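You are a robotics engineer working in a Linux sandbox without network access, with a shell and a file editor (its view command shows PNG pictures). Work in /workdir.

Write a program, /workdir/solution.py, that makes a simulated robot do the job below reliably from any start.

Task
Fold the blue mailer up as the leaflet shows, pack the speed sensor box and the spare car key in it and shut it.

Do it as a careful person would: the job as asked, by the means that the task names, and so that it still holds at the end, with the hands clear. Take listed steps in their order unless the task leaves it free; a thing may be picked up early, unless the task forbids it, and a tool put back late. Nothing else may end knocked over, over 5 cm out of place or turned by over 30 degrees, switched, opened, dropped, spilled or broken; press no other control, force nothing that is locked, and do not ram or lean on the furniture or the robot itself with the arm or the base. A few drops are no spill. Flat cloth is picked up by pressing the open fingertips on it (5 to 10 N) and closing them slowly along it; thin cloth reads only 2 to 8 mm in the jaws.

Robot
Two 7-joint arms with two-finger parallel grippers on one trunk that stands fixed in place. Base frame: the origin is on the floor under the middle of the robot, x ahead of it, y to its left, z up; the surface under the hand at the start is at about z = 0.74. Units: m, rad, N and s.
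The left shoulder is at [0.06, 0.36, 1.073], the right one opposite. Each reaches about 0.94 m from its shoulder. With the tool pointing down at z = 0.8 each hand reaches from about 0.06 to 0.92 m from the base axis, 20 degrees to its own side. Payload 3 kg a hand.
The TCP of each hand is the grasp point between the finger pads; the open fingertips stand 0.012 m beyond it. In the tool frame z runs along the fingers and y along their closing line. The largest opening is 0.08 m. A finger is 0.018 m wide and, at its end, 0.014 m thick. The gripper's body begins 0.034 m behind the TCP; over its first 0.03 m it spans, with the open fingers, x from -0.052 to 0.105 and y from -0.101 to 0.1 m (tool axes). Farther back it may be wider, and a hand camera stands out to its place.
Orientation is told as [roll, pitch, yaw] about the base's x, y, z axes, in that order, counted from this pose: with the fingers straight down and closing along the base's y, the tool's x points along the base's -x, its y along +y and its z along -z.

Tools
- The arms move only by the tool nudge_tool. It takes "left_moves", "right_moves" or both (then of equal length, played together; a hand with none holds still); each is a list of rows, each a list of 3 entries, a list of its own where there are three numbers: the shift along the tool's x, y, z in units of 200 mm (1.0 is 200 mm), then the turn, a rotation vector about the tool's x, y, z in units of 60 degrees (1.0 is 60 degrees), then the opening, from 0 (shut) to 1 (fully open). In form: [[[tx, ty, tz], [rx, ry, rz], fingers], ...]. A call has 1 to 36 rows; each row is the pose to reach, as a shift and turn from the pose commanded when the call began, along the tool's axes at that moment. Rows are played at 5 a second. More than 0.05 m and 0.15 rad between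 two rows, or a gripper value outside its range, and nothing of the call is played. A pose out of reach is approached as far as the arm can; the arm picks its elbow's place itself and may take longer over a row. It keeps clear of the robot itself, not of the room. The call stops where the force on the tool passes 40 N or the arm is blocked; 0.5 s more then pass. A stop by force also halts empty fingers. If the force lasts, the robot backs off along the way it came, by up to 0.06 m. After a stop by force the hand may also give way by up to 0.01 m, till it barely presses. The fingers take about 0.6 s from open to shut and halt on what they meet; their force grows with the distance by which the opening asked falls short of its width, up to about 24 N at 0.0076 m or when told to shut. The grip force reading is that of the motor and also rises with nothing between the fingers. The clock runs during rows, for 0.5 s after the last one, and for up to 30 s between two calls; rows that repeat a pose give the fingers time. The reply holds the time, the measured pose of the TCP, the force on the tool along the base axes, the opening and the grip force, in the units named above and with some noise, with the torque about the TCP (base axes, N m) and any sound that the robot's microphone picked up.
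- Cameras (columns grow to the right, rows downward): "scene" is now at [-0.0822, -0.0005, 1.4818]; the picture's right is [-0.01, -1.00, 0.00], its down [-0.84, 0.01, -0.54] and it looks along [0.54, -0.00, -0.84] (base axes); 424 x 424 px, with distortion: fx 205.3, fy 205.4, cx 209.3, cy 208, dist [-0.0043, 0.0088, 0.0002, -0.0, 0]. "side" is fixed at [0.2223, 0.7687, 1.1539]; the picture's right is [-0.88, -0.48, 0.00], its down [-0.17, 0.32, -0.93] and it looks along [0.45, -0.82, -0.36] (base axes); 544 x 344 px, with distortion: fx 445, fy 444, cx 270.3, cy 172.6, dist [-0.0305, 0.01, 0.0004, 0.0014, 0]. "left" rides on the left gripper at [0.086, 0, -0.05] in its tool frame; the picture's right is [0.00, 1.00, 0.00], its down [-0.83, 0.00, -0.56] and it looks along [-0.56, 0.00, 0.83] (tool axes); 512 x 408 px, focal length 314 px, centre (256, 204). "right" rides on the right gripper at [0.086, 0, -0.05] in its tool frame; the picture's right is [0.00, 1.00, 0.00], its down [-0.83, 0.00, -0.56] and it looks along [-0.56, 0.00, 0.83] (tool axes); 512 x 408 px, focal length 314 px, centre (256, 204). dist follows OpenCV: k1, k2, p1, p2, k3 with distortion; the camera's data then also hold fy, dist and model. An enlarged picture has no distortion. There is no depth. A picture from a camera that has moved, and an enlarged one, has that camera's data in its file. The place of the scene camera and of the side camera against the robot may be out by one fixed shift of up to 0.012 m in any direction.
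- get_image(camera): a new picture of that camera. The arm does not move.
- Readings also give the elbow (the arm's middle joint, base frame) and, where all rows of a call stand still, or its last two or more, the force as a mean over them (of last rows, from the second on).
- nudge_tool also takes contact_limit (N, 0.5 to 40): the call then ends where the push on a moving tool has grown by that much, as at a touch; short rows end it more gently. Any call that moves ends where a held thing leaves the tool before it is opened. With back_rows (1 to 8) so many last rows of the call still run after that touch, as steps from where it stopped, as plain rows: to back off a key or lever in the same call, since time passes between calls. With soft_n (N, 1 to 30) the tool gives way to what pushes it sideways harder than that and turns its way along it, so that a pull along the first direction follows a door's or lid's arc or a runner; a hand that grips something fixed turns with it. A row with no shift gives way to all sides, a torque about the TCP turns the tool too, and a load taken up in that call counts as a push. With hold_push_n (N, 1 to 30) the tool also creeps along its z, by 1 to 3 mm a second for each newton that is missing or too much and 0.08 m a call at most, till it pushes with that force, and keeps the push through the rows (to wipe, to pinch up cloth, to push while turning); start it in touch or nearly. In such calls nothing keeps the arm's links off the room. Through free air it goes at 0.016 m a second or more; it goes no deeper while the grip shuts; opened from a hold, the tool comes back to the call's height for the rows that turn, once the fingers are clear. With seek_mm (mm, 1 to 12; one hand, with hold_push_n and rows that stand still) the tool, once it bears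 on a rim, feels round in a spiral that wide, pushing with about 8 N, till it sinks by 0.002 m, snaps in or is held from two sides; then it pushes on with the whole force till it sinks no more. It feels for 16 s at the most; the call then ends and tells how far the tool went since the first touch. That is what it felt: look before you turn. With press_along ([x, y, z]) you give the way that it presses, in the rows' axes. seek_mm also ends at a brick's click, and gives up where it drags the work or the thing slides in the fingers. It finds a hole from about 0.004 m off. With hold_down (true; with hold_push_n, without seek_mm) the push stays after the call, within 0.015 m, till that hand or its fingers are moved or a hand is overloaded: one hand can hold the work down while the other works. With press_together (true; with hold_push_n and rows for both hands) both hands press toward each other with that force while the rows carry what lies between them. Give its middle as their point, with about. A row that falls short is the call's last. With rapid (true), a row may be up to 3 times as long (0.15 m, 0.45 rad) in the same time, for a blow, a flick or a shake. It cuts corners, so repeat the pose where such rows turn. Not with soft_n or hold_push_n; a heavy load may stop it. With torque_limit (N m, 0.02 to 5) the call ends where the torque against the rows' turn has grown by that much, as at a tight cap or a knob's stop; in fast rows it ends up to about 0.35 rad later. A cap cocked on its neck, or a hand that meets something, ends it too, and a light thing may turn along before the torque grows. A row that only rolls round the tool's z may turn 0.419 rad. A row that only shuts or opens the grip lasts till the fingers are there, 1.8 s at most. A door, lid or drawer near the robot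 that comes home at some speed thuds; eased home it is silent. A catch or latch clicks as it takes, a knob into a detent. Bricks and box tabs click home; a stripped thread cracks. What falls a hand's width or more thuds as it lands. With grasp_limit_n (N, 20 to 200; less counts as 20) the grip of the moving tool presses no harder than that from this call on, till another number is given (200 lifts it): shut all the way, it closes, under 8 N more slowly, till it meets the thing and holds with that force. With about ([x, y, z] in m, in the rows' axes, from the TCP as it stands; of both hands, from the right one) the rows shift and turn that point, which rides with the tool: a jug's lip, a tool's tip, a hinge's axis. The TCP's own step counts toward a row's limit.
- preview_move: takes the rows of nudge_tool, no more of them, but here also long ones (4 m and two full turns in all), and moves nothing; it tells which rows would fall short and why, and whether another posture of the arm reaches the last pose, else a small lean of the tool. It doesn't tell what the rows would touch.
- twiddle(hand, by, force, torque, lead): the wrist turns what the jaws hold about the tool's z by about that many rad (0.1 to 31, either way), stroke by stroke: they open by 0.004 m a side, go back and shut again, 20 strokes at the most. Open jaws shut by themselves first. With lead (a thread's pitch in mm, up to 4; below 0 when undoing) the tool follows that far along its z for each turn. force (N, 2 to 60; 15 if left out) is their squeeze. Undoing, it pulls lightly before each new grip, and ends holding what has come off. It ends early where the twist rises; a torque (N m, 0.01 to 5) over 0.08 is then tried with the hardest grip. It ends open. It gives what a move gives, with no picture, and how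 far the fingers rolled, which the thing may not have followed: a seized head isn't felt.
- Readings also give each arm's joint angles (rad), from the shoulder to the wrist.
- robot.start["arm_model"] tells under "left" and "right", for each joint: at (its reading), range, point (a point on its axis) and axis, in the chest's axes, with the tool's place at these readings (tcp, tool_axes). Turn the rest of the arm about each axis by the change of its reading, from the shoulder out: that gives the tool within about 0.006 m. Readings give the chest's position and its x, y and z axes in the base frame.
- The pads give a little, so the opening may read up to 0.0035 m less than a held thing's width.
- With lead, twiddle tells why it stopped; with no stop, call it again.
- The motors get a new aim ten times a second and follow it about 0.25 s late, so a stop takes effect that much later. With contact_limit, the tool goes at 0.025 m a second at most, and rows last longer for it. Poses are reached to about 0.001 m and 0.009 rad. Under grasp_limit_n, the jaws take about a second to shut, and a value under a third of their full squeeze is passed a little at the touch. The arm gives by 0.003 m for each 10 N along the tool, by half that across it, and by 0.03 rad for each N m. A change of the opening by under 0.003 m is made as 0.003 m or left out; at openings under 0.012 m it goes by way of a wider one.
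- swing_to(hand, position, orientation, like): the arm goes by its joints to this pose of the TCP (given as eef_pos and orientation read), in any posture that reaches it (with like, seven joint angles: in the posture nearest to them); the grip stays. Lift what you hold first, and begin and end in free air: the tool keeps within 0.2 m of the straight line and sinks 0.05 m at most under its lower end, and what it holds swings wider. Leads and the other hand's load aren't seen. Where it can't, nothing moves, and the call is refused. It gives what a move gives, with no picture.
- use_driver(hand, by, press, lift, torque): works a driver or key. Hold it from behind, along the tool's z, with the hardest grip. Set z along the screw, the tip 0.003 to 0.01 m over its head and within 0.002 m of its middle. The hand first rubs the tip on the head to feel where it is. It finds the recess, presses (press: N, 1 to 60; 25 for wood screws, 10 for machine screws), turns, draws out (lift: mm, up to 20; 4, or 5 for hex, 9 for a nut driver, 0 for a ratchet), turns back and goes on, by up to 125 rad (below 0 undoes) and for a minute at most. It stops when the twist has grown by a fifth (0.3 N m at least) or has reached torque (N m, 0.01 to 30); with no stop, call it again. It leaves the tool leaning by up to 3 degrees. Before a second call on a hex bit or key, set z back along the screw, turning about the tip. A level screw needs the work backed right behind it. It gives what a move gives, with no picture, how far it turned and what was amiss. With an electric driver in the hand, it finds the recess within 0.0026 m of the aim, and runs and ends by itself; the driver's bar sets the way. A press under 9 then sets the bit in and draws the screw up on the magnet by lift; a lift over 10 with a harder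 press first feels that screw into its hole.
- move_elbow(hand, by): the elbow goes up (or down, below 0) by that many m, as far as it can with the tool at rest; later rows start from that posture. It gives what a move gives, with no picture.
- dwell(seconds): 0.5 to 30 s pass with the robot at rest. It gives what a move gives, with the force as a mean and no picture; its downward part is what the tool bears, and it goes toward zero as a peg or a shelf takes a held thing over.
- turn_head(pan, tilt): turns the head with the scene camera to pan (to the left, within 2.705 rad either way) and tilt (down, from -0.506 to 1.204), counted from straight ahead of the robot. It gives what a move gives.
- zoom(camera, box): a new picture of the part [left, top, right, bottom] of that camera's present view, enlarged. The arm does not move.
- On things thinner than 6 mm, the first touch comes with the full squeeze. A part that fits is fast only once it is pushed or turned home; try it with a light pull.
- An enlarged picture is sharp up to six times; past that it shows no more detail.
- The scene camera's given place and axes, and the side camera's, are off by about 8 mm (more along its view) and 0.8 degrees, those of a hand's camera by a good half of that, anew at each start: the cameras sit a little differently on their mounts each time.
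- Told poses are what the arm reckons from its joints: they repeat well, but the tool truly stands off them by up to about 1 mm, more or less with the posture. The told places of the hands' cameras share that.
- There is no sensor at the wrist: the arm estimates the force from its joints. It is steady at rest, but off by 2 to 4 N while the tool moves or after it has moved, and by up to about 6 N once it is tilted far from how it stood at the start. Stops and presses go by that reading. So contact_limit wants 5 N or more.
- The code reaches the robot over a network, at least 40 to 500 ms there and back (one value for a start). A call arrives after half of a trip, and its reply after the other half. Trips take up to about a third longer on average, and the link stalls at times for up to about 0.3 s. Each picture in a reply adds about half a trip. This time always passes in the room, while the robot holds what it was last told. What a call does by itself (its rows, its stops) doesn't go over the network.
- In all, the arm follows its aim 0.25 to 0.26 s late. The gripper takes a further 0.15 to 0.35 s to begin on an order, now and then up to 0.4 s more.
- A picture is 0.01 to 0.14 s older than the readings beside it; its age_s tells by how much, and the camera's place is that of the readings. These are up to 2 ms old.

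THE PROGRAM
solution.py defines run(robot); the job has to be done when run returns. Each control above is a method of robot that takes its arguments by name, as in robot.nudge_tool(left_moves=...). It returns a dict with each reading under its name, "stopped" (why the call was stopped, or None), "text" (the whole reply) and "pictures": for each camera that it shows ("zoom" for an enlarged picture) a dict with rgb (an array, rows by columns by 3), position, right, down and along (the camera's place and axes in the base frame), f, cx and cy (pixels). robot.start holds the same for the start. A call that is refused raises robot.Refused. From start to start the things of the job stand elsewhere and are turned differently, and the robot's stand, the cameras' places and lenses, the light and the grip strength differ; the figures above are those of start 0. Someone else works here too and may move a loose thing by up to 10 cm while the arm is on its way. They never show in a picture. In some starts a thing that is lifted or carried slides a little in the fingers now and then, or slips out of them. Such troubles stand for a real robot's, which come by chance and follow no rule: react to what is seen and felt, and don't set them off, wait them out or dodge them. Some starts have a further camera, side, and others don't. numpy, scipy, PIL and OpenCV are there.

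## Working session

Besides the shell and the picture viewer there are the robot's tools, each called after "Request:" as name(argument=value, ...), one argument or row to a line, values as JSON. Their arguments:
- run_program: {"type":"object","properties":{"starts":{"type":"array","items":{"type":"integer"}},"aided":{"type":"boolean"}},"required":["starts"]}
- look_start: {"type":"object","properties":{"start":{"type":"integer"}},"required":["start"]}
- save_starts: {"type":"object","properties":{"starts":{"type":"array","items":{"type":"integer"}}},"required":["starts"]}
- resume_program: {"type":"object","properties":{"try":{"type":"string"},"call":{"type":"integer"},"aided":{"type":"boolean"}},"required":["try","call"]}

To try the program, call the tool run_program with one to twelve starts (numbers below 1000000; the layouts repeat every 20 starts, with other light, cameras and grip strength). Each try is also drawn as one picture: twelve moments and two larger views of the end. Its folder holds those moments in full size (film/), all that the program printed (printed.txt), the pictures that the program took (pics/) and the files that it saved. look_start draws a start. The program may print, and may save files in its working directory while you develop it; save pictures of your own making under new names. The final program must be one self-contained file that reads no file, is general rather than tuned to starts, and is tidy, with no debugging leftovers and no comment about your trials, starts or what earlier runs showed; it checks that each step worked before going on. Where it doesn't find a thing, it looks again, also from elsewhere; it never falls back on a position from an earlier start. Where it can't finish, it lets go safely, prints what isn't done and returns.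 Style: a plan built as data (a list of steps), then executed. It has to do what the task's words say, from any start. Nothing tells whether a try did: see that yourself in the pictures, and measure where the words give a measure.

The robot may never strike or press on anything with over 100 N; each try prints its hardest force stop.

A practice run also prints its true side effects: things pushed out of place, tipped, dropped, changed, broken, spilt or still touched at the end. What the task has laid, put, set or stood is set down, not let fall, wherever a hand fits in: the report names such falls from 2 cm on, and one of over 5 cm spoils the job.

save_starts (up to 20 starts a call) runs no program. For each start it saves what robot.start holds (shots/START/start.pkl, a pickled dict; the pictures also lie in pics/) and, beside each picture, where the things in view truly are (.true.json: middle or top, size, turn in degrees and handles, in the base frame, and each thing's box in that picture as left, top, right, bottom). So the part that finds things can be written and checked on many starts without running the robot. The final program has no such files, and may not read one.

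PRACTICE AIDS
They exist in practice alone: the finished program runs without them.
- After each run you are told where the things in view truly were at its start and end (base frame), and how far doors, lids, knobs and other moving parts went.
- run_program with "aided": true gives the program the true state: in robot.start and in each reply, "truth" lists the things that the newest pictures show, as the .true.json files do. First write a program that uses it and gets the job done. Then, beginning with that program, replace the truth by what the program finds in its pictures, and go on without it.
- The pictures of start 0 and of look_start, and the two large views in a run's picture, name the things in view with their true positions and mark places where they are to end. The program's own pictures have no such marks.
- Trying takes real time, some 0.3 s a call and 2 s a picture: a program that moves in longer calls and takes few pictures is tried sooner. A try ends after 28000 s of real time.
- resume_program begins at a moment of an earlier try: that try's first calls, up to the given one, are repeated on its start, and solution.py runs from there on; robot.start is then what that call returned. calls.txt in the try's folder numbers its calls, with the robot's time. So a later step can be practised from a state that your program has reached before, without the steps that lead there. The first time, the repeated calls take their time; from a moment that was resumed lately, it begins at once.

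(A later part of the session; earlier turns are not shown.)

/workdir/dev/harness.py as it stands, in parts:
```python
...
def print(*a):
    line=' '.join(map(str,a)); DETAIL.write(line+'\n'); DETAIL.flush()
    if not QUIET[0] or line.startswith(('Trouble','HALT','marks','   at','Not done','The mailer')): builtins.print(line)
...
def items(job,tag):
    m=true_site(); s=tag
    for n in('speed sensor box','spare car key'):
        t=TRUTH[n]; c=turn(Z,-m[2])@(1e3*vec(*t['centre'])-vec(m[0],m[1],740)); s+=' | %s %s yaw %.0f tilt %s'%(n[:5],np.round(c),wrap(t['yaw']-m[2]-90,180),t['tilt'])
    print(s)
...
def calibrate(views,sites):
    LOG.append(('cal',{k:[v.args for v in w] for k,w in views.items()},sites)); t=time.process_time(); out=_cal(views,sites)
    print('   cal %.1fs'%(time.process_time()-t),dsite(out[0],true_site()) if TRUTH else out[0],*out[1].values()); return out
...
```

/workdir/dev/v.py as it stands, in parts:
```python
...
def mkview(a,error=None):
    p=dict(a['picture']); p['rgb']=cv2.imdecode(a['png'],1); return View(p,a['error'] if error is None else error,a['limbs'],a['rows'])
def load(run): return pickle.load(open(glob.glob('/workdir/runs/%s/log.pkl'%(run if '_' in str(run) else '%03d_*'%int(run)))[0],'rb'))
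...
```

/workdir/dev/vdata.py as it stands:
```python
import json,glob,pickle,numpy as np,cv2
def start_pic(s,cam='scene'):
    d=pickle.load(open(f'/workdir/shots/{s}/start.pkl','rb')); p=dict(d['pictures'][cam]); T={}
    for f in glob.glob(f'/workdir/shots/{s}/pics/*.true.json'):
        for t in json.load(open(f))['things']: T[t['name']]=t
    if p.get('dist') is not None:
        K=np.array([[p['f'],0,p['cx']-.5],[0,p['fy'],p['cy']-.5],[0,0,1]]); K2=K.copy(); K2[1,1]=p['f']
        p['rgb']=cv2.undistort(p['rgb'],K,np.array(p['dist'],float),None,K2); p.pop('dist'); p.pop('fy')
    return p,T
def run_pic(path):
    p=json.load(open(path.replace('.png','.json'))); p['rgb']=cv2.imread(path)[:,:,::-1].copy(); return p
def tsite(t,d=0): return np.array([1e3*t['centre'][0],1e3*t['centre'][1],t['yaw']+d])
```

Request:
run_program(
  starts=[0,1,14,16],
  aided=true,
)

```text
start 0: the program ran to its end; ended at 815 s after 397 calls; force stops 1, the hardest at 40 N; side effects: speed sensor box was let fall 3 cm into its place; picture: runs/068_start0/film.png
truly, at the start (base frame, m): blue mailer middle [0.609, 0.064, 0.741], turned -63.0 degrees; speed sensor box middle [0.615, 0.286, 0.75], turned 163.0 degrees; blue mailer inside top [0.612, 0.065, 0.743], turned -63.0 degrees; spare car key middle [0.542, -0.191, 0.748], turned -29.0 degrees; blue mailer left inner wall middle [0.524, 0.229, 0.741], turned to -0.0 degrees (shut 90.0, open 0.0); blue mailer left wall top middle [0.539, 0.2, 0.741], turned to -0.0 degrees (shut 90.0, open 0.0); blue mailer left outer wall middle [0.555, 0.169, 0.741], turned to -0.0 degrees (shut 90.0, open 0.0); blue mailer left back ear middle [0.632, 0.196, 0.741], turned to 0.0 degrees (shut 90.0, open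 0.0); blue mailer left front ear middle [0.488, 0.122, 0.741], turned to -0.0 degrees (shut 90.0, open 0.0); blue mailer right front ear middle [0.586, -0.069, 0.741], turned to -0.0 degrees (shut 90.0, open 0.0); blue mailer left lid wing middle [0.708, 0.226, 0.741], turned to 0.0 degrees (shut 90.0, open 0.0); blue mailer right inner wall middle [0.694, -0.102, 0.741], turned to -0.0 degrees (shut 90.0, open 0.0); blue mailer right wall top middle [0.679, -0.072, 0.741], turned to -0.0 degrees (shut 90.0, open 0.0); blue mailer right outer wall middle [0.663, -0.042, 0.741], turned to -0.0 degrees (shut 90.0, open 0.0); blue mailer back wall middle [0.682, 0.101, 0.741], turned to -0.0 degrees (shut 90.0, open 0.0); blue mailer front wall middle [0.536, 0.026, 0.741], turned to 0.0 degrees (shut 90.0, open 0.0)
truly, at the end (base frame, m): blue mailer middle [0.577, -0.001, 0.741], turned -92.0 degrees; speed sensor box middle [0.604, -0.011, 0.753], turned 88.0 degrees; blue mailer inside top [0.581, -0.001, 0.743], turned -92.0 degrees; spare car key middle [0.55, 0.001, 0.751], turned 87.0 degrees; blue mailer right wall top middle [0.574, -0.086, 0.803], turned to 79.2 degrees (shut 90.0, open 0.0); blue mailer left wall top middle [0.581, 0.085, 0.803], turned to 82.3 degrees (shut 90.0, open 0.0); blue mailer right outer wall middle [0.574, -0.089, 0.772], turned to 89.6 degrees (shut 90.0, open 0.0); blue mailer right front ear middle [0.544, -0.084, 0.771], turned to 89.5 degrees (shut 90.0, open 0.0); blue mailer left outer wall middle [0.581, 0.088, 0.772], turned to 89.6 degrees (shut 90.0, open 0.0); blue mailer right inner wall middle [0.574, -0.082, 0.774], turned to 100.0 degrees (shut 90.0, open 0.0); blue mailer left inner wall middle [0.581, 0.081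, 0.774], turned to 96.9 degrees (shut 90.0, open 0.0); blue mailer right lid wing middle [0.577, -0.076, 0.778], turned to 93.3 degrees (shut 90.0, open 0.0); blue mailer right back ear middle [0.603, -0.087, 0.771], turned to 89.5 degrees (shut 90.0, open 0.0); blue mailer left lid wing middle [0.583, 0.076, 0.778], turned to 91.6 degrees (shut 90.0, open 0.0); blue mailer lid middle [0.579, -0.001, 0.8], turned to 92.6 degrees (shut 90.0, open 0.0); blue mailer front wall middle [0.525, 0.002, 0.772], turned to 89.2 degrees (shut 90.0, open 0.0)
truly, parts that move: blue mailer left inner wall turns from 90 (shut) to 0 (open) degrees: -0 at the start, -0 to 108.4 on the way, 96.9 at the end; blue mailer left wall top turns from 90 (shut) to 0 (open) degrees: -0 at the start, -0 to 97.6 on the way, 82.3 at the end; blue mailer left outer wall turns from 90 (shut) to 0 (open) degrees: -0 at the start, -0 to 90 on the way, 89.6 at the end; blue mailer left back ear turns from 90 (shut) to 0 (open) degrees: 0 at the start, -33.7 to 151.1 on the way, 89.5 at the end; blue mailer left front ear turns from 90 (shut) to 0 (open) degrees: -0 at the start, -0 to 158.6 on the way, 89.4 at the end; blue mailer right front ear turns from 90 (shut) to 0 (open) degrees: -0 at the start, -0 to 163.7 on the way, 89.5 at the end; blue mailer left lid wing turns from 90 (shut) to 0 (open) degrees: 0 at the start, -1.3 to 158.6 on the way, 91.6 at the end; blue mailer right inner wall turns from 90 (shut) to 0 (open) degrees: -0 at the start, -0 to 107.8 on the way, 100 at the end
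Trouble at 'fold over and lock the right wall': stopped in row 6 (left hand): the force on the tool passed its limit at 40 N (the readings are from after the stop); the commanded pose is now the measured one
Trouble at 'fold in the lid's left wing': the lid stands at 18 degrees
Trouble at 'shut the lid and tuck the flap in': the lid stands at 71 degrees
Trouble at 'shut the lid and tuck the flap in': the lid stands at 74 degrees
Trouble at 'shut the lid and tuck the flap in': the lid stands at 78 degrees
Trouble at 'shut the lid and tuck the flap in': the lid stands at 71 degrees
HALT Trouble('gave up')
   at [('run', 1308), ('test', 1361), ('steps', 1300)]
marks 0:0 1:18 2:30 3:42 4:61 5:77 6:92 7:104 8:112 9:121 10:138 11:142 12:165 13:185 14:208 15:225 16:243 17:265 18:274 19:280 end:397

start 1: the program ran to its end; ended at 887 s after 410 calls; force stops 0; side effects: speed sensor box was let fall 3 cm into its place; picture: runs/068_start1/film.png
truly, at the start (base frame, m): blue mailer middle [0.597, 0.02, 0.741], turned 147.0 degrees; speed sensor box middle [0.568, 0.241, 0.75], turned -132.0 degrees; blue mailer inside top [0.595, 0.017, 0.743], turned 147.0 degrees; spare car key middle [0.726, -0.47, 0.748], turned 129.0 degrees; blue mailer right front ear middle [0.551, 0.146, 0.741], turned to -0.0 degrees (shut 90.0, open 0.0); blue mailer left lid wing middle [0.591, -0.17, 0.741], turned to 0.0 degrees (shut 90.0, open 0.0); blue mailer front wall middle [0.642, 0.089, 0.741], turned to 0.0 degrees (shut 90.0, open 0.0); blue mailer right outer wall middle [0.497, 0.085, 0.741], turned to -0.0 degrees (shut 90.0, open 0.0); blue mailer right wall top middle [0.469, 0.104, 0.741], turned to -0.0 degrees (shut 90.0, open 0.0); blue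 mailer right inner wall middle [0.441, 0.122, 0.741], turned to -0.0 degrees (shut 90.0, open 0.0); blue mailer left back ear middle [0.643, -0.106, 0.741], turned to 0.0 degrees (shut 90.0, open 0.0); blue mailer tuck flap middle [0.466, -0.18, 0.741], turned to -0.0 degrees (shut 90.0, open 0.0); blue mailer lid middle [0.508, -0.116, 0.741], turned to -0.0 degrees (shut 90.0, open 0.0); blue mailer left inner wall middle [0.753, -0.081, 0.741], turned to -0.0 degrees (shut 90.0, open 0.0); blue mailer right back ear middle [0.463, 0.012, 0.741], turned to 0.0 degrees (shut 90.0, open 0.0); blue mailer left wall top middle [0.725, -0.063, 0.741], turned to -0.0 degrees (shut 90.0, open 0.0)
truly, at the end (base frame, m): blue mailer middle [0.634, 0.004, 0.741], turned -91.0 degrees; speed sensor box middle [0.663, -0.013, 0.753], turned 89.0 degrees; blue mailer inside top [0.638, 0.004, 0.743], turned -91.0 degrees; spare car key middle [0.61, 0.004, 0.751], turned -92.0 degrees; blue mailer left wall top middle [0.635, 0.089, 0.803], turned to 84.9 degrees (shut 90.0, open 0.0); blue mailer right wall top middle [0.632, -0.081, 0.803], turned to 82.3 degrees (shut 90.0, open 0.0); blue mailer left outer wall middle [0.635, 0.092, 0.772], turned to 89.6 degrees (shut 90.0, open 0.0); blue mailer right front ear middle [0.603, -0.081, 0.771], turned to 89.4 degrees (shut 90.0, open 0.0); blue mailer left inner wall middle [0.635, 0.085, 0.773], turned to 94.4 degrees (shut 90.0, open 0.0); blue mailer right outer wall middle [0.632, -0.085, 0.772], turned to 89.6 degrees (shut 90.0, open 0.0); blue mailer left lid wing middle [0.636, 0.08, 0.778], turned to 92.8 degrees (shut 90.0, open 0.0); blue mailer right inner wall middle [0.632, -0.078, 0.774], turned to 96.9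 degrees (shut 90.0, open 0.0); blue mailer right lid wing middle [0.634, -0.072, 0.778], turned to 94.4 degrees (shut 90.0, open 0.0); blue mailer right back ear middle [0.661, -0.082, 0.77], turned to 89.5 degrees (shut 90.0, open 0.0); blue mailer lid middle [0.634, 0.004, 0.8], turned to 91.5 degrees (shut 90.0, open 0.0); blue mailer front wall middle [0.582, 0.005, 0.772], turned to 89.3 degrees (shut 90.0, open 0.0)
truly, parts that move: blue mailer right front ear turns from 90 (shut) to 0 (open) degrees: -0 at the start, -0 to 160.8 on the way, 89.4 at the end; blue mailer left lid wing turns from 90 (shut) to 0 (open) degrees: 0 at the start, -1 to 159.7 on the way, 92.8 at the end; blue mailer front wall turns from 90 (shut) to 0 (open) degrees: 0 at the start, -2.4 to 132.1 on the way, 89.3 at the end; blue mailer right outer wall turns from 90 (shut) to 0 (open) degrees: -0 at the start, -0.1 to 89.8 on the way, 89.6 at the end; blue mailer right wall top turns from 90 (shut) to 0 (open) degrees: -0 at the start, -0.2 to 97.4 on the way, 82.3 at the end; blue mailer right inner wall turns from 90 (shut) to 0 (open) degrees: -0 at the start, -0 to 107 on the way, 96.9 at the end; blue mailer left back ear turns from 90 (shut) to 0 (open) degrees: 0 at the start, -32.1 to 149.8 on the way, 89.5 at the end; blue mailer tuck flap turns from 90 (shut) to 0 (open) degrees: -0 at the start, -0 to 104 on the way, 88.1 at the end
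Trouble at 'stand the back wall upright': right hand out of reach, approached as far as the arm can: row 10 (row 10: the arm is stretched; short by 0.007 m and 0.0 rad)
Trouble at 'shut the lid and tuck the flap in': the lid stands at 78 degrees
Trouble at 'shut the lid and tuck the flap in': the lid stands at 80 degrees
Trouble at 'shut the lid and tuck the flap in': the lid stands at 75 degrees
Trouble at 'shut the lid and tuck the flap in': the lid stands at 79 degrees
HALT Trouble('gave up')
   at [('run', 1308), ('test', 1361), ('steps', 1300)]
marks 0:0 1:18 2:30 3:42 4:62 5:78 6:93 7:105 8:113 9:122 10:139 11:173 12:188 13:211 14:234 15:251 16:269 17:279 18:292 19:298 end:410

start 14: the program did not end by itself; ended at 29 s after 18 calls; force stops 0; side effects: none; picture: runs/068_start14/film.png
truly, at the start (base frame, m): blue mailer middle [0.624, -0.086, 0.741], turned -100.0 degrees; speed sensor box middle [0.709, 0.259, 0.75], turned -161.0 degrees; blue mailer inside top [0.628, -0.087, 0.743], turned -100.0 degrees; spare car key middle [0.793, -0.319, 0.748], turned -53.0 degrees; blue mailer right inner wall middle [0.592, -0.269, 0.741], turned to -0.0 degrees (shut 90.0, open 0.0); blue mailer right front ear middle [0.526, -0.178, 0.741], turned to -0.0 degrees (shut 90.0, open 0.0); blue mailer right wall top middle [0.598, -0.237, 0.741], turned to -0.0 degrees (shut 90.0, open 0.0); blue mailer right outer wall middle [0.603, -0.204, 0.741], turned to -0.0 degrees (shut 90.0, open 0.0); blue mailer left inner wall middle [0.656, 0.097, 0.741], turned to -0.0 degrees (shut 90.0, open 0.0); blue mailer left wall top middle [0.651, 0.064, 0.741], turned to -0.0 degrees (shut 90.0, open 0.0); blue mailer left front ear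 middle [0.563, 0.034, 0.741], turned to -0.0 degrees (shut 90.0, open 0.0); blue mailer right back ear middle [0.685, -0.206, 0.741], turned to 0.0 degrees (shut 90.0, open 0.0); blue mailer left outer wall middle [0.645, 0.031, 0.741], turned to -0.0 degrees (shut 90.0, open 0.0); blue mailer front wall middle [0.544, -0.072, 0.741], turned to 0.0 degrees (shut 90.0, open 0.0); blue mailer left back ear middle [0.722, 0.006, 0.741], turned to 0.0 degrees (shut 90.0, open 0.0); blue mailer back wall middle [0.705, -0.101, 0.741], turned to -0.0 degrees (shut 90.0, open 0.0)
truly, at the end (base frame, m): blue mailer middle [0.624, -0.086, 0.741], turned -100.0 degrees; speed sensor box middle [0.709, 0.259, 0.75], turned -161.0 degrees; blue mailer inside top [0.628, -0.087, 0.743], turned -100.0 degrees; spare car key middle [0.793, -0.319, 0.748], turned -53.0 degrees
truly, parts that move: blue mailer right inner wall turns from 90 (shut) to 0 (open) degrees: -0 at the start, -0 to -0 on the way, -0 at the end; blue mailer right front ear turns from 90 (shut) to 0 (open) degrees: -0 at the start, -0 to -0 on the way, -0 at the end; blue mailer right wall top turns from 90 (shut) to 0 (open) degrees: -0 at the start, -0 to -0 on the way, -0 at the end; blue mailer right outer wall turns from 90 (shut) to 0 (open) degrees: -0 at the start, -0 to -0 on the way, -0 at the end; blue mailer left inner wall turns from 90 (shut) to 0 (open) degrees: -0 at the start, -0 to -0 on the way, -0 at the end; blue mailer left wall top turns from 90 (shut) to 0 (open) degrees: -0 at the start, -0 to -0 on the way, -0 at the end; blue mailer left front ear turns from 90 (shut) to 0 (open) degrees: -0 at the start, -0 to -0 on the way, -0 at the end; blue mailer right back ear turns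 from 90 (shut) to 0 (open) degrees: 0 at the start, 0 to 0 on the way, 0 at the end

start 16: the program ran to its end; ended at 175 s after 124 calls; force stops 0; side effects: none; picture: runs/068_start16/film.png
truly, at the start (base frame, m): blue mailer middle [0.715, 0.102, 0.741], turned 37.0 degrees; speed sensor box middle [0.834, 0.367, 0.75], turned -4.0 degrees; blue mailer inside top [0.713, 0.105, 0.743], turned 37.0 degrees; spare car key middle [0.659, -0.178, 0.748], turned 143.0 degrees; blue mailer left front ear middle [0.678, -0.027, 0.741], turned to -0.0 degrees (shut 90.0, open 0.0); blue mailer left inner wall middle [0.567, -0.011, 0.741], turned to -0.0 degrees (shut 90.0, open 0.0); blue mailer left wall top middle [0.593, 0.009, 0.741], turned to -0.0 degrees (shut 90.0, open 0.0); blue mailer left outer wall middle [0.62, 0.03, 0.741], turned to -0.0 degrees (shut 90.0, open 0.0); blue mailer front wall middle [0.765, 0.037, 0.741], turned to 0.0 degrees (shut 90.0, open 0.0); blue mailer left back ear middle [0.581, 0.101, 0.741], turned to 0.0 degrees (shut 90.0, open 0.0); blue mailer right front ear middle [0.85, 0.103, 0.741], turned to -0.0 degrees (shut 90.0, open 0.0); blue mailer back wall middle [0.666, 0.167, 0.741], turned to -0.0 degrees (shut 90.0, open 0.0)
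truly, at the end (base frame, m): blue mailer middle [0.692, -0.055, 0.742], turned 20.0 degrees; speed sensor box middle [0.724, 0.44, 0.75], turned 0.0 degrees; blue mailer inside top [0.69, -0.051, 0.743], turned 20.0 degrees; spare car key middle [0.603, -0.442, 0.748], turned -90.0 degrees; blue mailer tuck flap middle [0.611, 0.17, 0.742], turned to -0.0 degrees (shut 90.0, open 0.0); blue mailer left front ear middle [0.617, -0.167, 0.742], turned to 0.1 degrees (shut 90.0, open 0.0); blue mailer front wall middle [0.719, -0.132, 0.742], turned to -0.0 degrees (shut 90.0, open 0.0); blue mailer right lid wing middle [0.731, 0.131, 0.742], turned to -0.1 degrees (shut 90.0, open 0.0); blue mailer left inner wall middle [0.517, -0.117, 0.743], turned to 0.6 degrees (shut 90.0, open 0.0); blue mailer left wall top middle [0.548, -0.106, 0.742], turned to 0.9 degrees (shut 90.0, open 0.0); blue mailer lid middle [0.637, 0.098, 0.742], turned to 0.1 degrees (shut 90.0, open 0.0); blue mailer left outer wall middle [0.579, -0.095, 0.742], turned to 0.4 degrees (shut 90.0, open 0.0); blue mailer left lid wing middle [0.544, 0.065, 0.742], turned to 0.0 degrees (shut 90.0, open 0.0); blue mailer right front ear middle [0.82, -0.095, 0.742], turned to 1.2 degrees (shut 90.0, open 0.0); blue mailer right back ear middle [0.766, 0.057, 0.742], turned to 0.7 degrees (shut 90.0, open 0.0); blue mailer back wall middle [0.664, 0.022, 0.742], turned to -0.0 degrees (shut 90.0, open 0.0)
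truly, parts that move: blue mailer left front ear turns from 90 (shut) to 0 (open) degrees: -0 at the start, -0 to 0.5 on the way, 0.1 at the end; blue mailer left inner wall turns from 90 (shut) to 0 (open) degrees: -0 at the start, -0 to 0.6 on the way, 0.6 at the end; blue mailer left wall top turns from 90 (shut) to 0 (open) degrees: -0 at the start, -0 to 0.9 on the way, 0.9 at the end; blue mailer left outer wall turns from 90 (shut) to 0 (open) degrees: -0 at the start, -0 to 0.4 on the way, 0.4 at the end; blue mailer front wall turns from 90 (shut) to 0 (open) degrees: 0 at the start, 0 to 0 on the way, -0 at the end; blue mailer left back ear turns from 90 (shut) to 0 (open) degrees: 0 at the start, 0 to 0.2 on the way, 0.2 at the end; blue mailer right front ear turns from 90 (shut) to 0 (open) degrees: -0 at the start, -0 to 1.2 on the way, 1.2 at the end; blue mailer back wall turns from 90 (shut) to 0 (open) degrees: -0 at the start, -0 to -0 on the way, -0 at the end
Trouble at 'slide the blank to the table's edge': left hand out of reach, approached as far as the arm can: row 31 (row 31: the arm is stretched; short by 0.009 m and 0.0 rad)
Trouble at 'slide the blank to the table's edge': left hand out of reach, approached as far as the arm can: row 2 (row 2: the arm is stretched; short by 0.018 m and 0.0 rad)
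Trouble at 'slide the blank to the table's edge': left hand out of reach, approached as far as the arm can: row 2 (row 2: the arm is stretched; short by 0.018 m and 0.0 rad)
Trouble at 'slide the blank to the table's edge': left hand out of reach, approached as far as the arm can: row 2 (row 2: the arm is stretched; short by 0.018 m and 0.0 rad)
HALT Trouble('gave up')
   at [('run', 1308), ('test', 1361), ('steps', 1300)]
marks 0:0 1:18 2:30 3:42 end:124
```

```bash
cd /workdir; cat runs/068_start0/detail.txt | cut -c1-210 | grep -v "fit mis 0.00[0-3] err \[ *-\?[01]\.. *-\?[01]\.. *-\?0\..\] *$" | head -120; echo; cat runs/068_start14/detail.txt; cat runs/068_start14/printed.txt | tail; tail -3 runs/068_start14/calls.txt | cut -c1-300; ls runs/068_start14
```

```text
   fit mis 0.001 err [-3.8  0.4 -0.4] 
   cal 8.5s [ 0.1  0.2 -0.5] [ 2.   1.2 10.1 -0.2  0.2 -0.1] [ 0.5 -1.  -4.4  0.2  0.8 -0.2] [ 1.5  1.2 -0.4  0.2 -0.4 -0.9]
== 0 survey t31 n18  | 609 64 27 | j1 -0.9 -1.1
   edge 413
   item speed err [4.1 1.6 0.3]
   item speed err [ 0.1  2.6 -0.5]
   item speed err [ 0.3  2.2 -0.4]
== 1 put_aside t58 n30  | 609 64 27 | j1 -0.0 -1.1
   item spare err [ 0.5 -1.   0.5]
   item spare err [ 3.1 -1.  -0.6]
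   item spare err [ 0.1  2.5 -0.7]
== 2 put_aside t83 n42  | 609 64 27 | j1 -0.0 -0.0
   fit mis 0.000 err [-0.9  2.2 -0.4] 
   fit mis 0.000 err [-0.8  2.4 -0.4] 
   fit mis 0.000 err [-0.6  2.1 -0.7] 
== 3 place_blank t115 n61  | 463 -10 -1 | j1 0.0 0.0
   fit mis 0.000 err [-0.6  2.2 -0.7] 
   fit mis 0.000 err [-1.1  2.4 -0.6] back 1
== 4 raise_back t144 n77 back 41 | 459 -10 -1 | j1 -0.0 0.1
   fit mis 0.000 err [-1.1  2.4 -0.6] back 1
   fit mis 0.000 err [-0.4  2.7 -0.3] back 1 front -1
== 5 fold_front t180 n92 front 77 back 40 | 461 -10 -2 | j1 0.0 0.0
   fit mis 0.001 err [-0.8  2.6 -0.2] back 1 front -1 bearL -4 bearR -4
== 6 fold_back t220 n104 front 77 back 87 bearL -15 bearR -15 | 461 -10 -2 | j1 0.1 0.0
   fit mis 0.011 err [ 0.   1.4 -0.1] back -5 front -0 bearL -4 bearR -4
== 7 draw_to t233 n112 front 88 back 84 bearL -15 bearR -15 | 579 -3 0 | j1 0.1 0.6
   fit mis 0.007 err [1.2 1.2 0.4] back -10 front -1 bearL 0 bearR -4 fearL -2
== 8 fold_ears t271 n121 front 88 back 71 fearL 92 bearL 87 bearR -15 | 579 -3 0 | j1 -0.0 0.6
   fit mis 0.000 err [-0.   0.5 -0.4] back -1 front -1 bearL -1 bearR -2 fearL -1
   fit mis 0.003 err [ 0.6  1.8 -1.4] back -5 front -1 bearL -0 bearR -1 fearL -1 fearR -3
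== 9 fold_ears t326 n138 front 88 back 71 fearL 92 bearL 87 fearR 95 bearR 86 | 579 -3 0 | j1 0.1 -0.0
   fit mis 0.000 err [-0.4  1.2 -0.9] back -0 front -1 bearL -0 bearR -1 fearL -1 fearR -1
== 10 stand_back t337 n142 front 88 back 87 fearL 92 bearL 87 fearR 95 bearR 86 | 579 -3 0 | j1 0.1 0.0
   [153] stopped: stopped in row 6 (left hand): the force on the tool passed its limit at 40 N (the readings are from after the stop); the commanded pose is now the mea
Trouble at 'fold over and lock the right wall': stopped in row 6 (left hand): the force on the tool passed its limit at 40 N (the readings are from after the stop); the commanded pose is now the measured one
   trouble t366 n154 front 90 back 86 fearL 92 bearL 87 fearR 90 bearR 90 outerR 90 topR 75 innerR 104 | 579 -2 0 | j1 0.1 0.5 | lag [-0.   0.5  2.5] F [ 0. -1.  0.] gap 2.9
   trouble t366 n154 front 90 back 86 fearL 92 bearL 87 fearR 90 bearR 90 outerR 90 topR 75 innerR 104 | 579 -2 0 | j1 0.1 0.5 | lag [0. 0. 0.] F [ 2.  3. -1.] gap 10.3
   fit mis 0.001 err [ 0.2  1.1 -0.8] back -0 front -1 bearL -0 bearR -5 fearL -3 fearR 15 outerR 2
== 11 fold_side t380 n165 front 89 back 85 fearL 92 bearL 87 fearR 90 bearR 90 outerR 90 topR 78 innerR 101 | 579 -2 0 | j1 -0.0 0.1
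   [181] heard: click
   fit mis 0.000 err [ 0.1  0.6 -0.7] back -0 bearR -5 fearR 15 outerR 2 outerL 0
== 12 fold_side t428 n185 back 88 fearR 90 bearR 90 outerR 90 topR 79 innerR 100 | 579 -2 -1 | j1 0.0 0.1
   fit mis 0.001 err [-0.1  0.4 -0.4] back -0 bearR -11 fearR 22 outerR 2
   item speed err [5.7 1.6 0.4]
   item speed err [ 1.1  2.3 -0.4]
   fit mis 0.001 err [ 0.6  1.1 -0.5] back 0 bearR -15 fearR 29 outerR 2
   item speed err [-0.6 -7.6 -0.8]
== 13 pack_sensor t467 n207 back 88 fearR 90 bearR 90 outerR 90 topR 79 innerR 100 | 579 -3 -1 | j1 -0.0 -0.0
    | speed [ 9.  0. 13.] yaw -27 tilt 0 | spare [ -68. -440.    8.] yaw 2 tilt 0
   fit mis 0.001 err [ 0.2  0.9 -0.9] back -0 bearR -14 fearR 50 outerR 2
   fit mis 0.001 err [ 0.4  0.7 -0.9] back -0 bearR -14 fearR 52 outerR 2
   item speed err [ 0.8 -9.7 -0.8]
== 14 settle_sensor t498 n224 back 88 fearR 90 bearR 89 outerR 90 topR 79 innerR 100 | 579 -3 -1 | j1 -0.0 -0.0
    | speed [30. -8. 13.] yaw 0 tilt 0 | spare [ -68. -440.    8.] yaw 2 tilt 0
   item spare err [-2.9 -0.4  2.9]
   item spare err [ 2.8  0.  -0.6]
== 15 pack_key t527 n242 back 88 fearR 90 bearR 89 outerR 90 topR 79 innerR 100 | 579 -3 -1 | j1 -0.0 0.0
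    | speed [30. -8. 13.] yaw 0 tilt 0 | spare [-25.   2.  11.] yaw -1 tilt 0
   fit mis 0.000 err [ 0.5  0.3 -0.2] back -15 bearR -14 fearR 52 outerR 2 lid 19 wingL -2
Trouble at 'fold in the lid's left wing': the lid stands at 18 degrees
   trouble t552 n254 back 88 wingL 92 fearR 90 bearR 89 outerR 90 topR 79 innerR 100 | 579 -3 -2 | j1 0.0 0.1 | lag [0.3 0.1 0.2] F [-0. -0. -1.] gap 40.0
   trouble t552 n254 back 88 wingL 92 fearR 90 bearR 89 outerR 90 topR 79 innerR 100 | 579 -3 -2 | j1 0.0 0.1 | lag [ 0.4 -0.1  2.4] F [-1.  1.  7.] gap 2.9
   fit mis 0.001 err [ 0.4  1.2 -0.5] back -3 bearR -14 fearR 53 outerR 1 lid 5 wingL -1
== 16 fold_wing t566 n265 back 88 wingL 92 fearR 90 bearR 89 outerR 90 topR 79 innerR 100 | 579 -4 -2 | j1 0.0 -0.0
   fit mis 0.005 err [-0.   1.4 -1.1] back -6 bearR -14 fearR 51 outerR 1 lid 8 wingL -1 wingR 1
== 17 fold_wing t591 n274 back 88 wingL 92 fearR 90 bearR 89 wingR 93 outerR 90 topR 79 innerR 100 | 579 -3 -2 | j1 -0.1 0.0
   fit mis 0.008 err [-0.1  0.3 -0.9] back -2 bearR -13 fearR 52 outerR 1 lid 4 wingL -0 wingR 1 flap -2
== 18 fold_flap t608 n280 back 90 flap 61 wingL 92 fearR 90 bearR 89 wingR 93 outerR 90 topR 79 innerR 100 | 579 -2 -2 | j1 -0.1 0.0
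   fit mis 0.004 err [ 0.4  0.4 -0.8] back -1 bearR -13 fearR 53 outerR 1 lid 2 wingL -0 wingR 1 flap -2
   fit mis 0.005 err [-0.6 -0.  -0.5] back -1 bearR -13 fearR 50 outerR 1 lid 23 wingL -0 wingR 1 flap -28
   fit mis 0.001 err [ 8.6 -1.3 -5.2] lid -21
Trouble at 'shut the lid and tuck the flap in': the lid stands at 71 degrees
   trouble t662 n301 back 90 lid 92 flap 87 wingL 92 fearR 90 bearR 90 wingR 93 outerR 90 topR 79 innerR 100 | 577 -1 -3 | j1 0.1 0.0 | lag [ 0.4 -0.2  0.1] F [-0. -1.  0.] gap 40.0
   trouble t662 n301 back 90 lid 92 flap 87 wingL 92 fearR 90 bearR 90 wingR 93 outerR 90 topR 79 innerR 100 | 577 -1 -3 | j1 0.1 0.0 | lag [-0.5 -0.3  0.6] F [1. 2. 0.] gap 39.8
   fit mis 0.005 err [-0.5 -0.1 -0.4] back -1 bearR -14 fearR 50 outerR 1 lid -1 wingL -0 wingR 1 flap 3
   fit mis 0.004 err [-1.1  0.1 -0.4] back -1 bearR -13 fearR 50 outerR 1 lid -1 wingL -0 wingR 1 flap -92
   fit mis 0.000 err [ 5.2 -0.6 -2.6] lid -18
Trouble at 'shut the lid and tuck the flap in': the lid stands at 74 degrees
   trouble t711 n328 back 90 lid 92 flap 87 wingL 92 fearR 90 bearR 90 wingR 93 outerR 90 topR 79 innerR 100 | 577 -1 -3 | j1 0.0 0.0 | lag [-0.3 -0.4 -0.3] F [ 0. -0.  0.] gap 40.0
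   trouble t711 n328 back 90 lid 92 flap 87 wingL 92 fearR 90 bearR 90 wingR 93 outerR 90 topR 79 innerR 100 | 577 -1 -3 | j1 0.0 0.0 | lag [ 0.3 -0.5  0.1] F [ 1.  1. -1.] gap 39.7
   fit mis 0.004 err [-0.3  0.  -0.3] back -1 bearR -13 fearR 50 outerR 1 lid -2 wingL -0 wingR 1 flap 3
   fit mis 0.004 err [-0.5  0.6 -0.2] back -1 bearR -13 fearR 50 outerR 1 lid -1 wingL -0 wingR 1 flap 3
   fit mis 0.000 err [ 4.  -1.1 -2. ] lid -15
Trouble at 'shut the lid and tuck the flap in': the lid stands at 78 degrees
   trouble t760 n355 back 90 lid 93 flap 87 wingL 92 fearR 90 bearR 90 wingR 93 outerR 90 topR 79 innerR 100 | 577 -1 -3 | j1 0.0 0.0 | lag [0.3 0.3 0. ] F [-1.  0. -0.] gap 39.7
   trouble t760 n355 back 90 lid 93 flap 87 wingL 92 fearR 90 bearR 90 wingR 93 outerR 90 topR 79 innerR 100 | 577 -1 -3 | j1 0.0 0.0 | lag [0.6 0.2 0.4] F [ 1.  3. -2.] gap 40.0
   fit mis 0.005 err [-0.4  0.5 -0.2] back -1 bearR -13 fearR 52 outerR 1 lid -1 wingL -1 wingR 1 flap 3
   fit mis 0.005 err [-1.2  0.9 -1.1] back -1 bearR -13 fearR 55 outerR 1 lid -1 wingL -1 wingR 1 flap -90
   fit mis 0.000 err [ 6.2 -0.8 -4.3] lid -21
Trouble at 'shut the lid and tuck the flap in': the lid stands at 71 degrees
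   trouble t805 n382 back 90 lid 93 flap 87 wingL 92 fearR 90 bearR 90 wingR 93 outerR 90 topR 79 innerR 100 | 577 -1 -2 | j1 0.0 0.0 | lag [ 0.2  0.2 -0.3] F [-0.  1.  1.] gap 40.1
   trouble t805 n382 back 90 lid 93 flap 87 wingL 92 fearR 90 bearR 90 wingR 93 outerR 90 topR 79 innerR 100 | 577 -1 -2 | j1 0.0 0.0 | lag [ 0.5 -0.7  0.6] F [1. 2. 1.] gap 40.0
== 19 shut t814 n392 back 90 lid 93 flap 87 wingL 92 fearR 90 bearR 90 wingR 93 outerR 90 topR 79 innerR 100 | 577 -1 -2 | j1 0.0 0.0
HALT Trouble('gave up')
   at [('run', 1308), ('test', 1361), ('steps', 1300)]
halt t814 n393 back 90 lid 93 flap 87 wingL 92 fearR 90 bearR 90 wingR 93 outerR 90 topR 79 innerR 100 | 577 -1 -2 | j1 0.0 0.0 | lag [ 0.4  0.2 -0.2] F [-0.  0. -0.] gap 40.1
halt t814 n393 back 90 lid 93 flap 87 wingL 92 fearR 90 bearR 90 wingR 93 outerR 90 topR 79 innerR 100 | 577 -1 -2 | j1 0.0 0.0 | lag [-0.2 -0.1  0.2] F [2. 2. 1.] gap 40.0
marks 0:0 1:18 2:30 3:42 4:61 5:77 6:92 7:104 8:112 9:121 10:138 11:142 12:165 13:185 14:208 15:225 16:243 17:265 18:274 19:280 end:397

   fit mis 0.001 err [14.5 25.   0.1] 
16 25.3 s get_image
17 28.5 s nudge_tool
18 28.6 s zoom
calls.txt
detail.txt
film
film.png
pics
printed.txt
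solution.py
state.pkl
```

```bash
cd /workdir && ls -la runs/068_start14 runs/068_start14/pics | head -60; cat runs/068_start14/calls.txt; cat dev/v.py; free -m; grep -h "cal " runs/068_*/detail.txt
```

```text
runs/068_start14:
total 980
drwxr-xr-x  4 agent agent   4096 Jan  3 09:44 .
drwxr-xr-x 79 agent agent   4096 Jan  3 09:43 ..
-rw-r--r--  1 agent agent    334 Jan  1  1970 calls.txt
-rw-r--r--  1 agent agent     39 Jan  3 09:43 detail.txt
drwxr-xr-x  2 agent agent   4096 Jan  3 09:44 film
-rw-r--r--  1 agent agent 900089 Jan  1  1970 film.png
drwxr-xr-x  2 agent agent   4096 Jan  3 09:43 pics
-rw-r--r--  1 agent agent      0 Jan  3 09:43 printed.txt
-rw-r--r--  1 agent agent  67175 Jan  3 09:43 solution.py
-rw-r--r--  1 agent agent   4830 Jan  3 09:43 state.pkl

runs/068_start14/pics:
total 3316
drwxr-xr-x 2 agent agent   4096 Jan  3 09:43 .
drwxr-xr-x 4 agent agent   4096 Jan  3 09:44 ..
-rw-r--r-- 1 agent agent    197 Jan  1  1970 000_left.json
-rw-r--r-- 1 agent agent 289839 Jan  1  1970 000_left.png
-rw-r--r-- 1 agent agent    196 Jan  1  1970 000_right.json
-rw-r--r-- 1 agent agent 277841 Jan  1  1970 000_right.png
-rw-r--r-- 1 agent agent    274 Jan  1  1970 000_scene.json
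-rw-r--r-- 1 agent agent 258609 Jan  1  1970 000_scene.png
-rw-r--r-- 1 agent agent    275 Jan  1  1970 000_side.json
-rw-r--r-- 1 agent agent 280788 Jan  1  1970 000_side.png
-rw-r--r-- 1 agent agent    267 Jan  1  1970 006_scene.json
-rw-r--r-- 1 agent agent 258052 Jan  1  1970 006_scene.png
-rw-r--r-- 1 agent agent    192 Jan  1  1970 007_zoom.json
-rw-r--r-- 1 agent agent 260705 Jan  1  1970 007_zoom.png
-rw-r--r-- 1 agent agent    192 Jan  1  1970 008_zoom.json
-rw-r--r-- 1 agent agent 255281 Jan  1  1970 008_zoom.png
-rw-r--r-- 1 agent agent    198 Jan  1  1970 010_left.json
-rw-r--r-- 1 agent agent 305981 Jan  1  1970 010_left.png
-rw-r--r-- 1 agent agent    203 Jan  1  1970 013_left.json
-rw-r--r-- 1 agent agent 300554 Jan  1  1970 013_left.png
-rw-r--r-- 1 agent agent    199 Jan  1  1970 017_right.json
-rw-r--r-- 1 agent agent 284083 Jan  1  1970 017_right.png
-rw-r--r-- 1 agent agent    198 Jan  1  1970 019_right.json
-rw-r--r-- 1 agent agent 286572 Jan  1  1970 019_right.png
-rw-r--r-- 1 agent agent    198 Jan  1  1970 022_zoom.json
-rw-r--r-- 1 agent agent 255308 Jan  1  1970 022_zoom.png
1 2.4 s nudge_tool
2 3.5 s swing_to
3 4.6 s swing_to
4 5.7 s turn_head
5 5.8 s get_image
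6 5.9 s zoom
7 6.5 s zoom
8 10.4 s nudge_tool
9 10.4 s get_image
10 13.9 s nudge_tool
11 13.9 s get_image
12 18.4 s nudge_tool
13 21.7 s nudge_tool
14 21.8 s get_image
15 25.2 s nudge_tool
16 25.3 s get_image
17 28.5 s nudge_tool
18 28.6 s zoom
import sys,time; sys.path[:0]=['/workdir/dev']
from vdata import *
exec(''.join(open('/workdir/src/%s.py'%n).read() for n in('core','model','vision')))
np.set_printoptions(precision=1,suppress=True,linewidth=200)
def overlay(view,drawing):
    im=np.ascontiguousarray(view.picture['rgb'][:len(drawing),:,::-1]).astype(np.float32); im=np.clip(im*1.3,0,255)*(0.5+0.5*view.free[...,None])
    d=(drawing-view.blue)*view.free
    im=im*(1-abs(d)[...,None])+np.maximum(d,0)[...,None]*(0,0,255)+np.maximum(-d,0)[...,None]*(0,255,0)
    return im.astype(np.uint8)
def tile(ims,cols,path='/workdir/pics/m.png',k=1):
    H=max(i.shape[0] for i in ims); W=max(i.shape[1] for i in ims); M=np.zeros(((len(ims)+cols-1)//cols*H,cols*W,3),np.uint8)
    for n,i in enumerate(ims): M[n//cols*H:n//cols*H+i.shape[0],n%cols*W:n%cols*W+i.shape[1]]=i
    cv2.imwrite(path,cv2.resize(M,None,fx=k,fy=k,interpolation=cv2.INTER_AREA) if k!=1 else M)
def mkview(a,error=None):
    p=dict(a['picture']); p['rgb']=cv2.imdecode(a['png'],1); return View(p,a['error'] if error is None else error,a['limbs'],a['rows'])
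def load(run): return pickle.load(open(glob.glob('/workdir/runs/%s/log.pkl'%(run if '_' in str(run) else '%03d_*'%int(run)))[0],'rb'))
def dsite(a,b,per=360): return np.r_[a[:2]-b[:2],wrap(a[2]-b[2],per)]
               total        used        free      shared  buff/cache   available
Mem:            3984         347        3554          13         303        3636
Swap:              0           0           0
   cal 8.5s [ 0.1  0.2 -0.5] [ 2.   1.2 10.1 -0.2  0.2 -0.1] [ 0.5 -1.  -4.4  0.2  0.8 -0.2] [ 1.5  1.2 -0.4  0.2 -0.4 -0.9]
   cal 8.0s [-0.4  0.7 -0. ] [ 1.2  5.9  2.7 -0.6  0.   0.8] [-2.7  0.3  1.3  0.  -0.4 -0.5] [-1.2  2.1 -7.2 -0.  -0.1  0.2]
   cal 9.3s [-0.1  0.3  0.3] [-0.2 -1.5 -5.3 -0.5  0.3 -0.2] [ 0.7 -5.9 -2.4  0.  -0.1 -0.2] [ 3.9 -1.4 -6.3 -0.4  0.1 -0.3]
```

View /workdir/runs/068_start14/film.png

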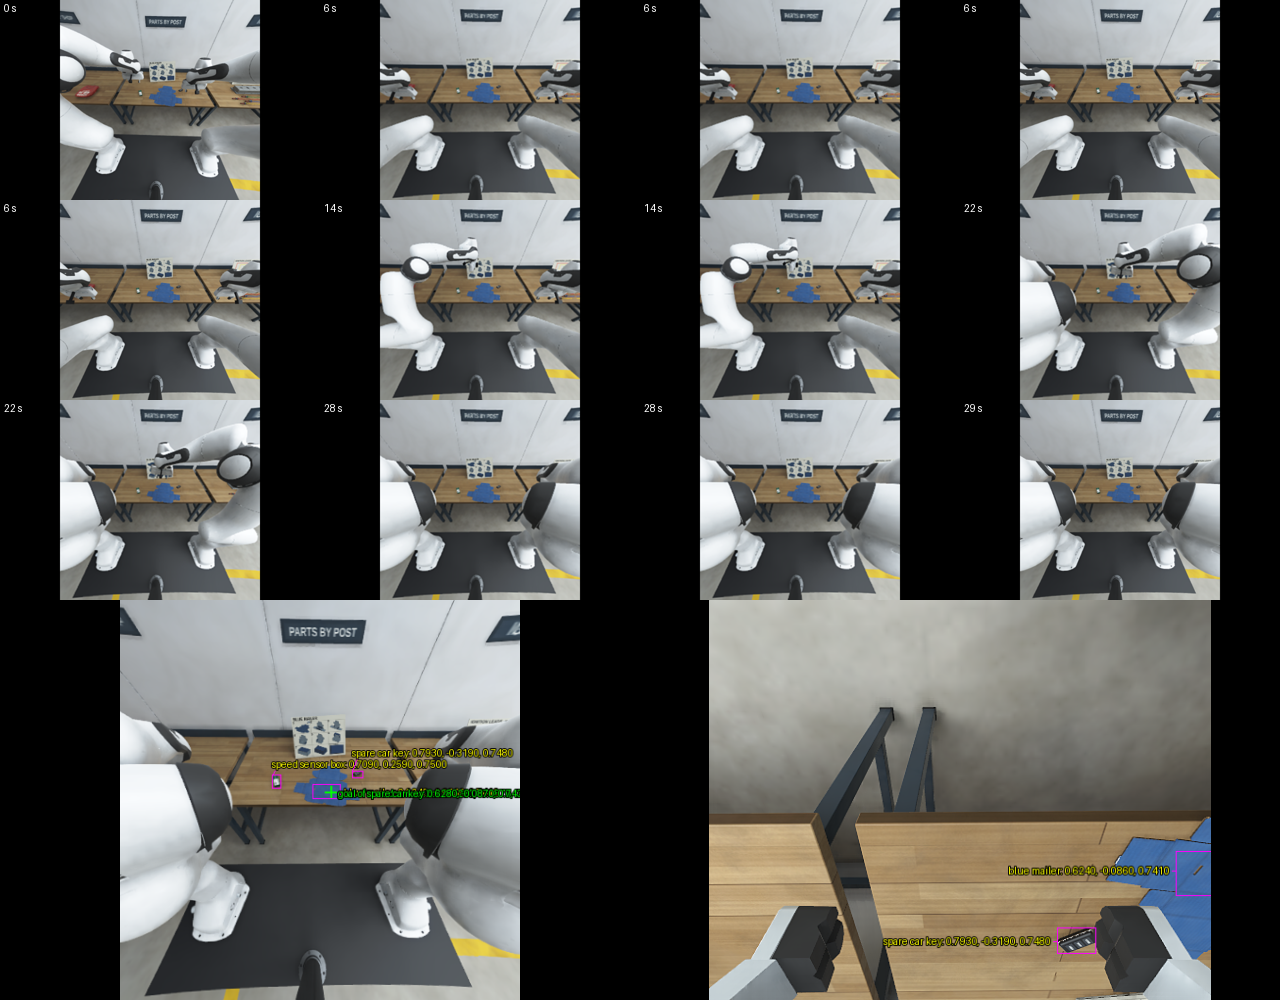

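```bash
cd /workdir && dmesg 2>/dev/null | tail -3; cat /sys/fs/cgroup/memory.events 2>/dev/null; cat > /tmp/mem.py <<'E'
exec(open('/workdir/dev/v.py').read())
import resource
L=load('068_start16'); c=[e for e in L if e[0]=='cal'][0]
views={k:[mkview(a) for a in w] for k,w in c[1].items()}
print(resource.getrusage(0).ru_maxrss/1e3); t=time.time()
print(calibrate(views,c[2]),time.time()-t); print(resource.getrusage(0).ru_maxrss/1e3)
E
python3 /tmp/mem.py; cat runs/068_start16/detail.txt | cut -c1-200 | head -40
```

```text
160.296
(array([714.9, 102.3, 127.3]), {'scene': array([-0.2, -1.5, -5.3, -0.5,  0.3, -0.2]), 'left': array([ 0.7, -5.9, -2.4,  0. , -0.1, -0.2]), 'right': array([ 3.9, -1.4, -6.3, -0.4,  0.1, -0.3])}) 6.536664247512817
1780.828
   fit mis 0.008 err [-15.8  -6.5   0.4] 
   cal 9.3s [-0.1  0.3  0.3] [-0.2 -1.5 -5.3 -0.5  0.3 -0.2] [ 0.7 -5.9 -2.4  0.  -0.1 -0.2] [ 3.9 -1.4 -6.3 -0.4  0.1 -0.3]
== 0 survey t30 n18  | 715 102 127 | j1 -0.9 -1.1
   edge 513
   item speed err [2.9 1.5 0.6]
   item speed err [ 0.3 -0.4  0.5]
   item speed err [ 0.1 -0.1  0.4]
== 1 put_aside t62 n30  | 715 102 127 | j1 -0.0 -1.1
   item spare err [ 2.1 -1.7  2.8]
   item spare err [ 1.  -0.4 -0.4]
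   item spare err [-0.5  1.6  0.1]
== 2 put_aside t86 n42  | 715 102 127 | j1 -0.0 0.0
   fit mis 0.001 err [-0.2  0.3  0.3] 
   fit mis 0.000 err [0.1 0.2 0.3] 
   [49] left hand out of reach, approached as far as the arm can: row 31 (row 31: the arm is stretched; short by 0.009 m and 0.0 rad)
Trouble at 'slide the blank to the table's edge': left hand out of reach, approached as far as the arm can: row 31 (row 31: the arm is stretched; short by 0.009 m and 0.0 rad)
   trouble t99 n50  | 690 -58 112 | j1 0.4 0.3 | lag [0. 0. 0.] F [ 0.  0. -0.] gap 0.0
   trouble t99 n50  | 690 -58 112 | j1 0.4 0.3 | lag [0. 0. 0.] F [ 2. -0.  0.] gap 0.0
   fit mis 0.160 err [13.  41.5  9.5] 
   fit mis 0.001 err [-0.2  0.4 -0.2] 
   fit mis 0.001 err [ 0.2  0.5 -0.2] 
   fit mis 0.001 err [ 0.2  0.5 -0.2] 
   fit mis 0.000 err [ 0.4  0.4 -0.2] 
   [70] left hand out of reach, approached as far as the arm can: row 2 (row 2: the arm is stretched; short by 0.018 m and 0.0 rad)
Trouble at 'slide the blank to the table's edge': left hand out of reach, approached as far as the arm can: row 2 (row 2: the arm is stretched; short by 0.018 m and 0.0 rad)
   trouble t120 n71  | 692 -55 110 | j1 0.3 0.3 | lag [0. 0. 0.] F [ 1.  2. -2.] gap 0.0
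   trouble t120 n71  | 692 -55 110 | j1 0.3 0.3 | lag [0. 0. 0.] F [ 1. -0.  1.] gap 0.0
   fit mis 0.001 err [ 0.2  0.4 -0.2] 
   fit mis 0.001 err [ 0.2  0.5 -0.2] 
   fit mis 0.000 err [ 0.4  0.4 -0.2] 
   [89] left hand out of reach, approached as far as the arm can: row 2 (row 2: the arm is stretched; short by 0.018 m and 0.0 rad)
Trouble at 'slide the blank to the table's edge': left hand out of reach, approached as far as the arm can: row 2 (row 2: the arm is stretched; short by 0.018 m and 0.0 rad)
   trouble t140 n90  | 692 -55 110 | j1 0.3 0.3 | lag [0. 0. 0.] F [-0.  0. -1.] gap 0.0
   trouble t140 n90  | 692 -55 110 | j1 0.3 0.3 | lag [0. 0. 0.] F [1. 0. 0.] gap 0.0
   fit mis 0.001 err [ 0.2  0.3 -0.2] 
   fit mis 0.001 err [ 0.2  0.5 -0.2] 
   fit mis 0.000 err [ 0.4  0.4 -0.2] 
   [108] left hand out of reach, approached as far as the arm can: row 2 (row 2: the arm is stretched; short by 0.018 m and 0.0 rad)
Trouble at 'slide the blank to the table's edge': left hand out of reach, approached as far as the arm can: row 2 (row 2: the arm is stretched; short by 0.018 m and 0.0 rad)
   trouble t159 n109  | 692 -55 110 | j1 0.3 0.3 | lag [0. 0. 0.] F [ 1.  2. -1.] gap 0.0
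```

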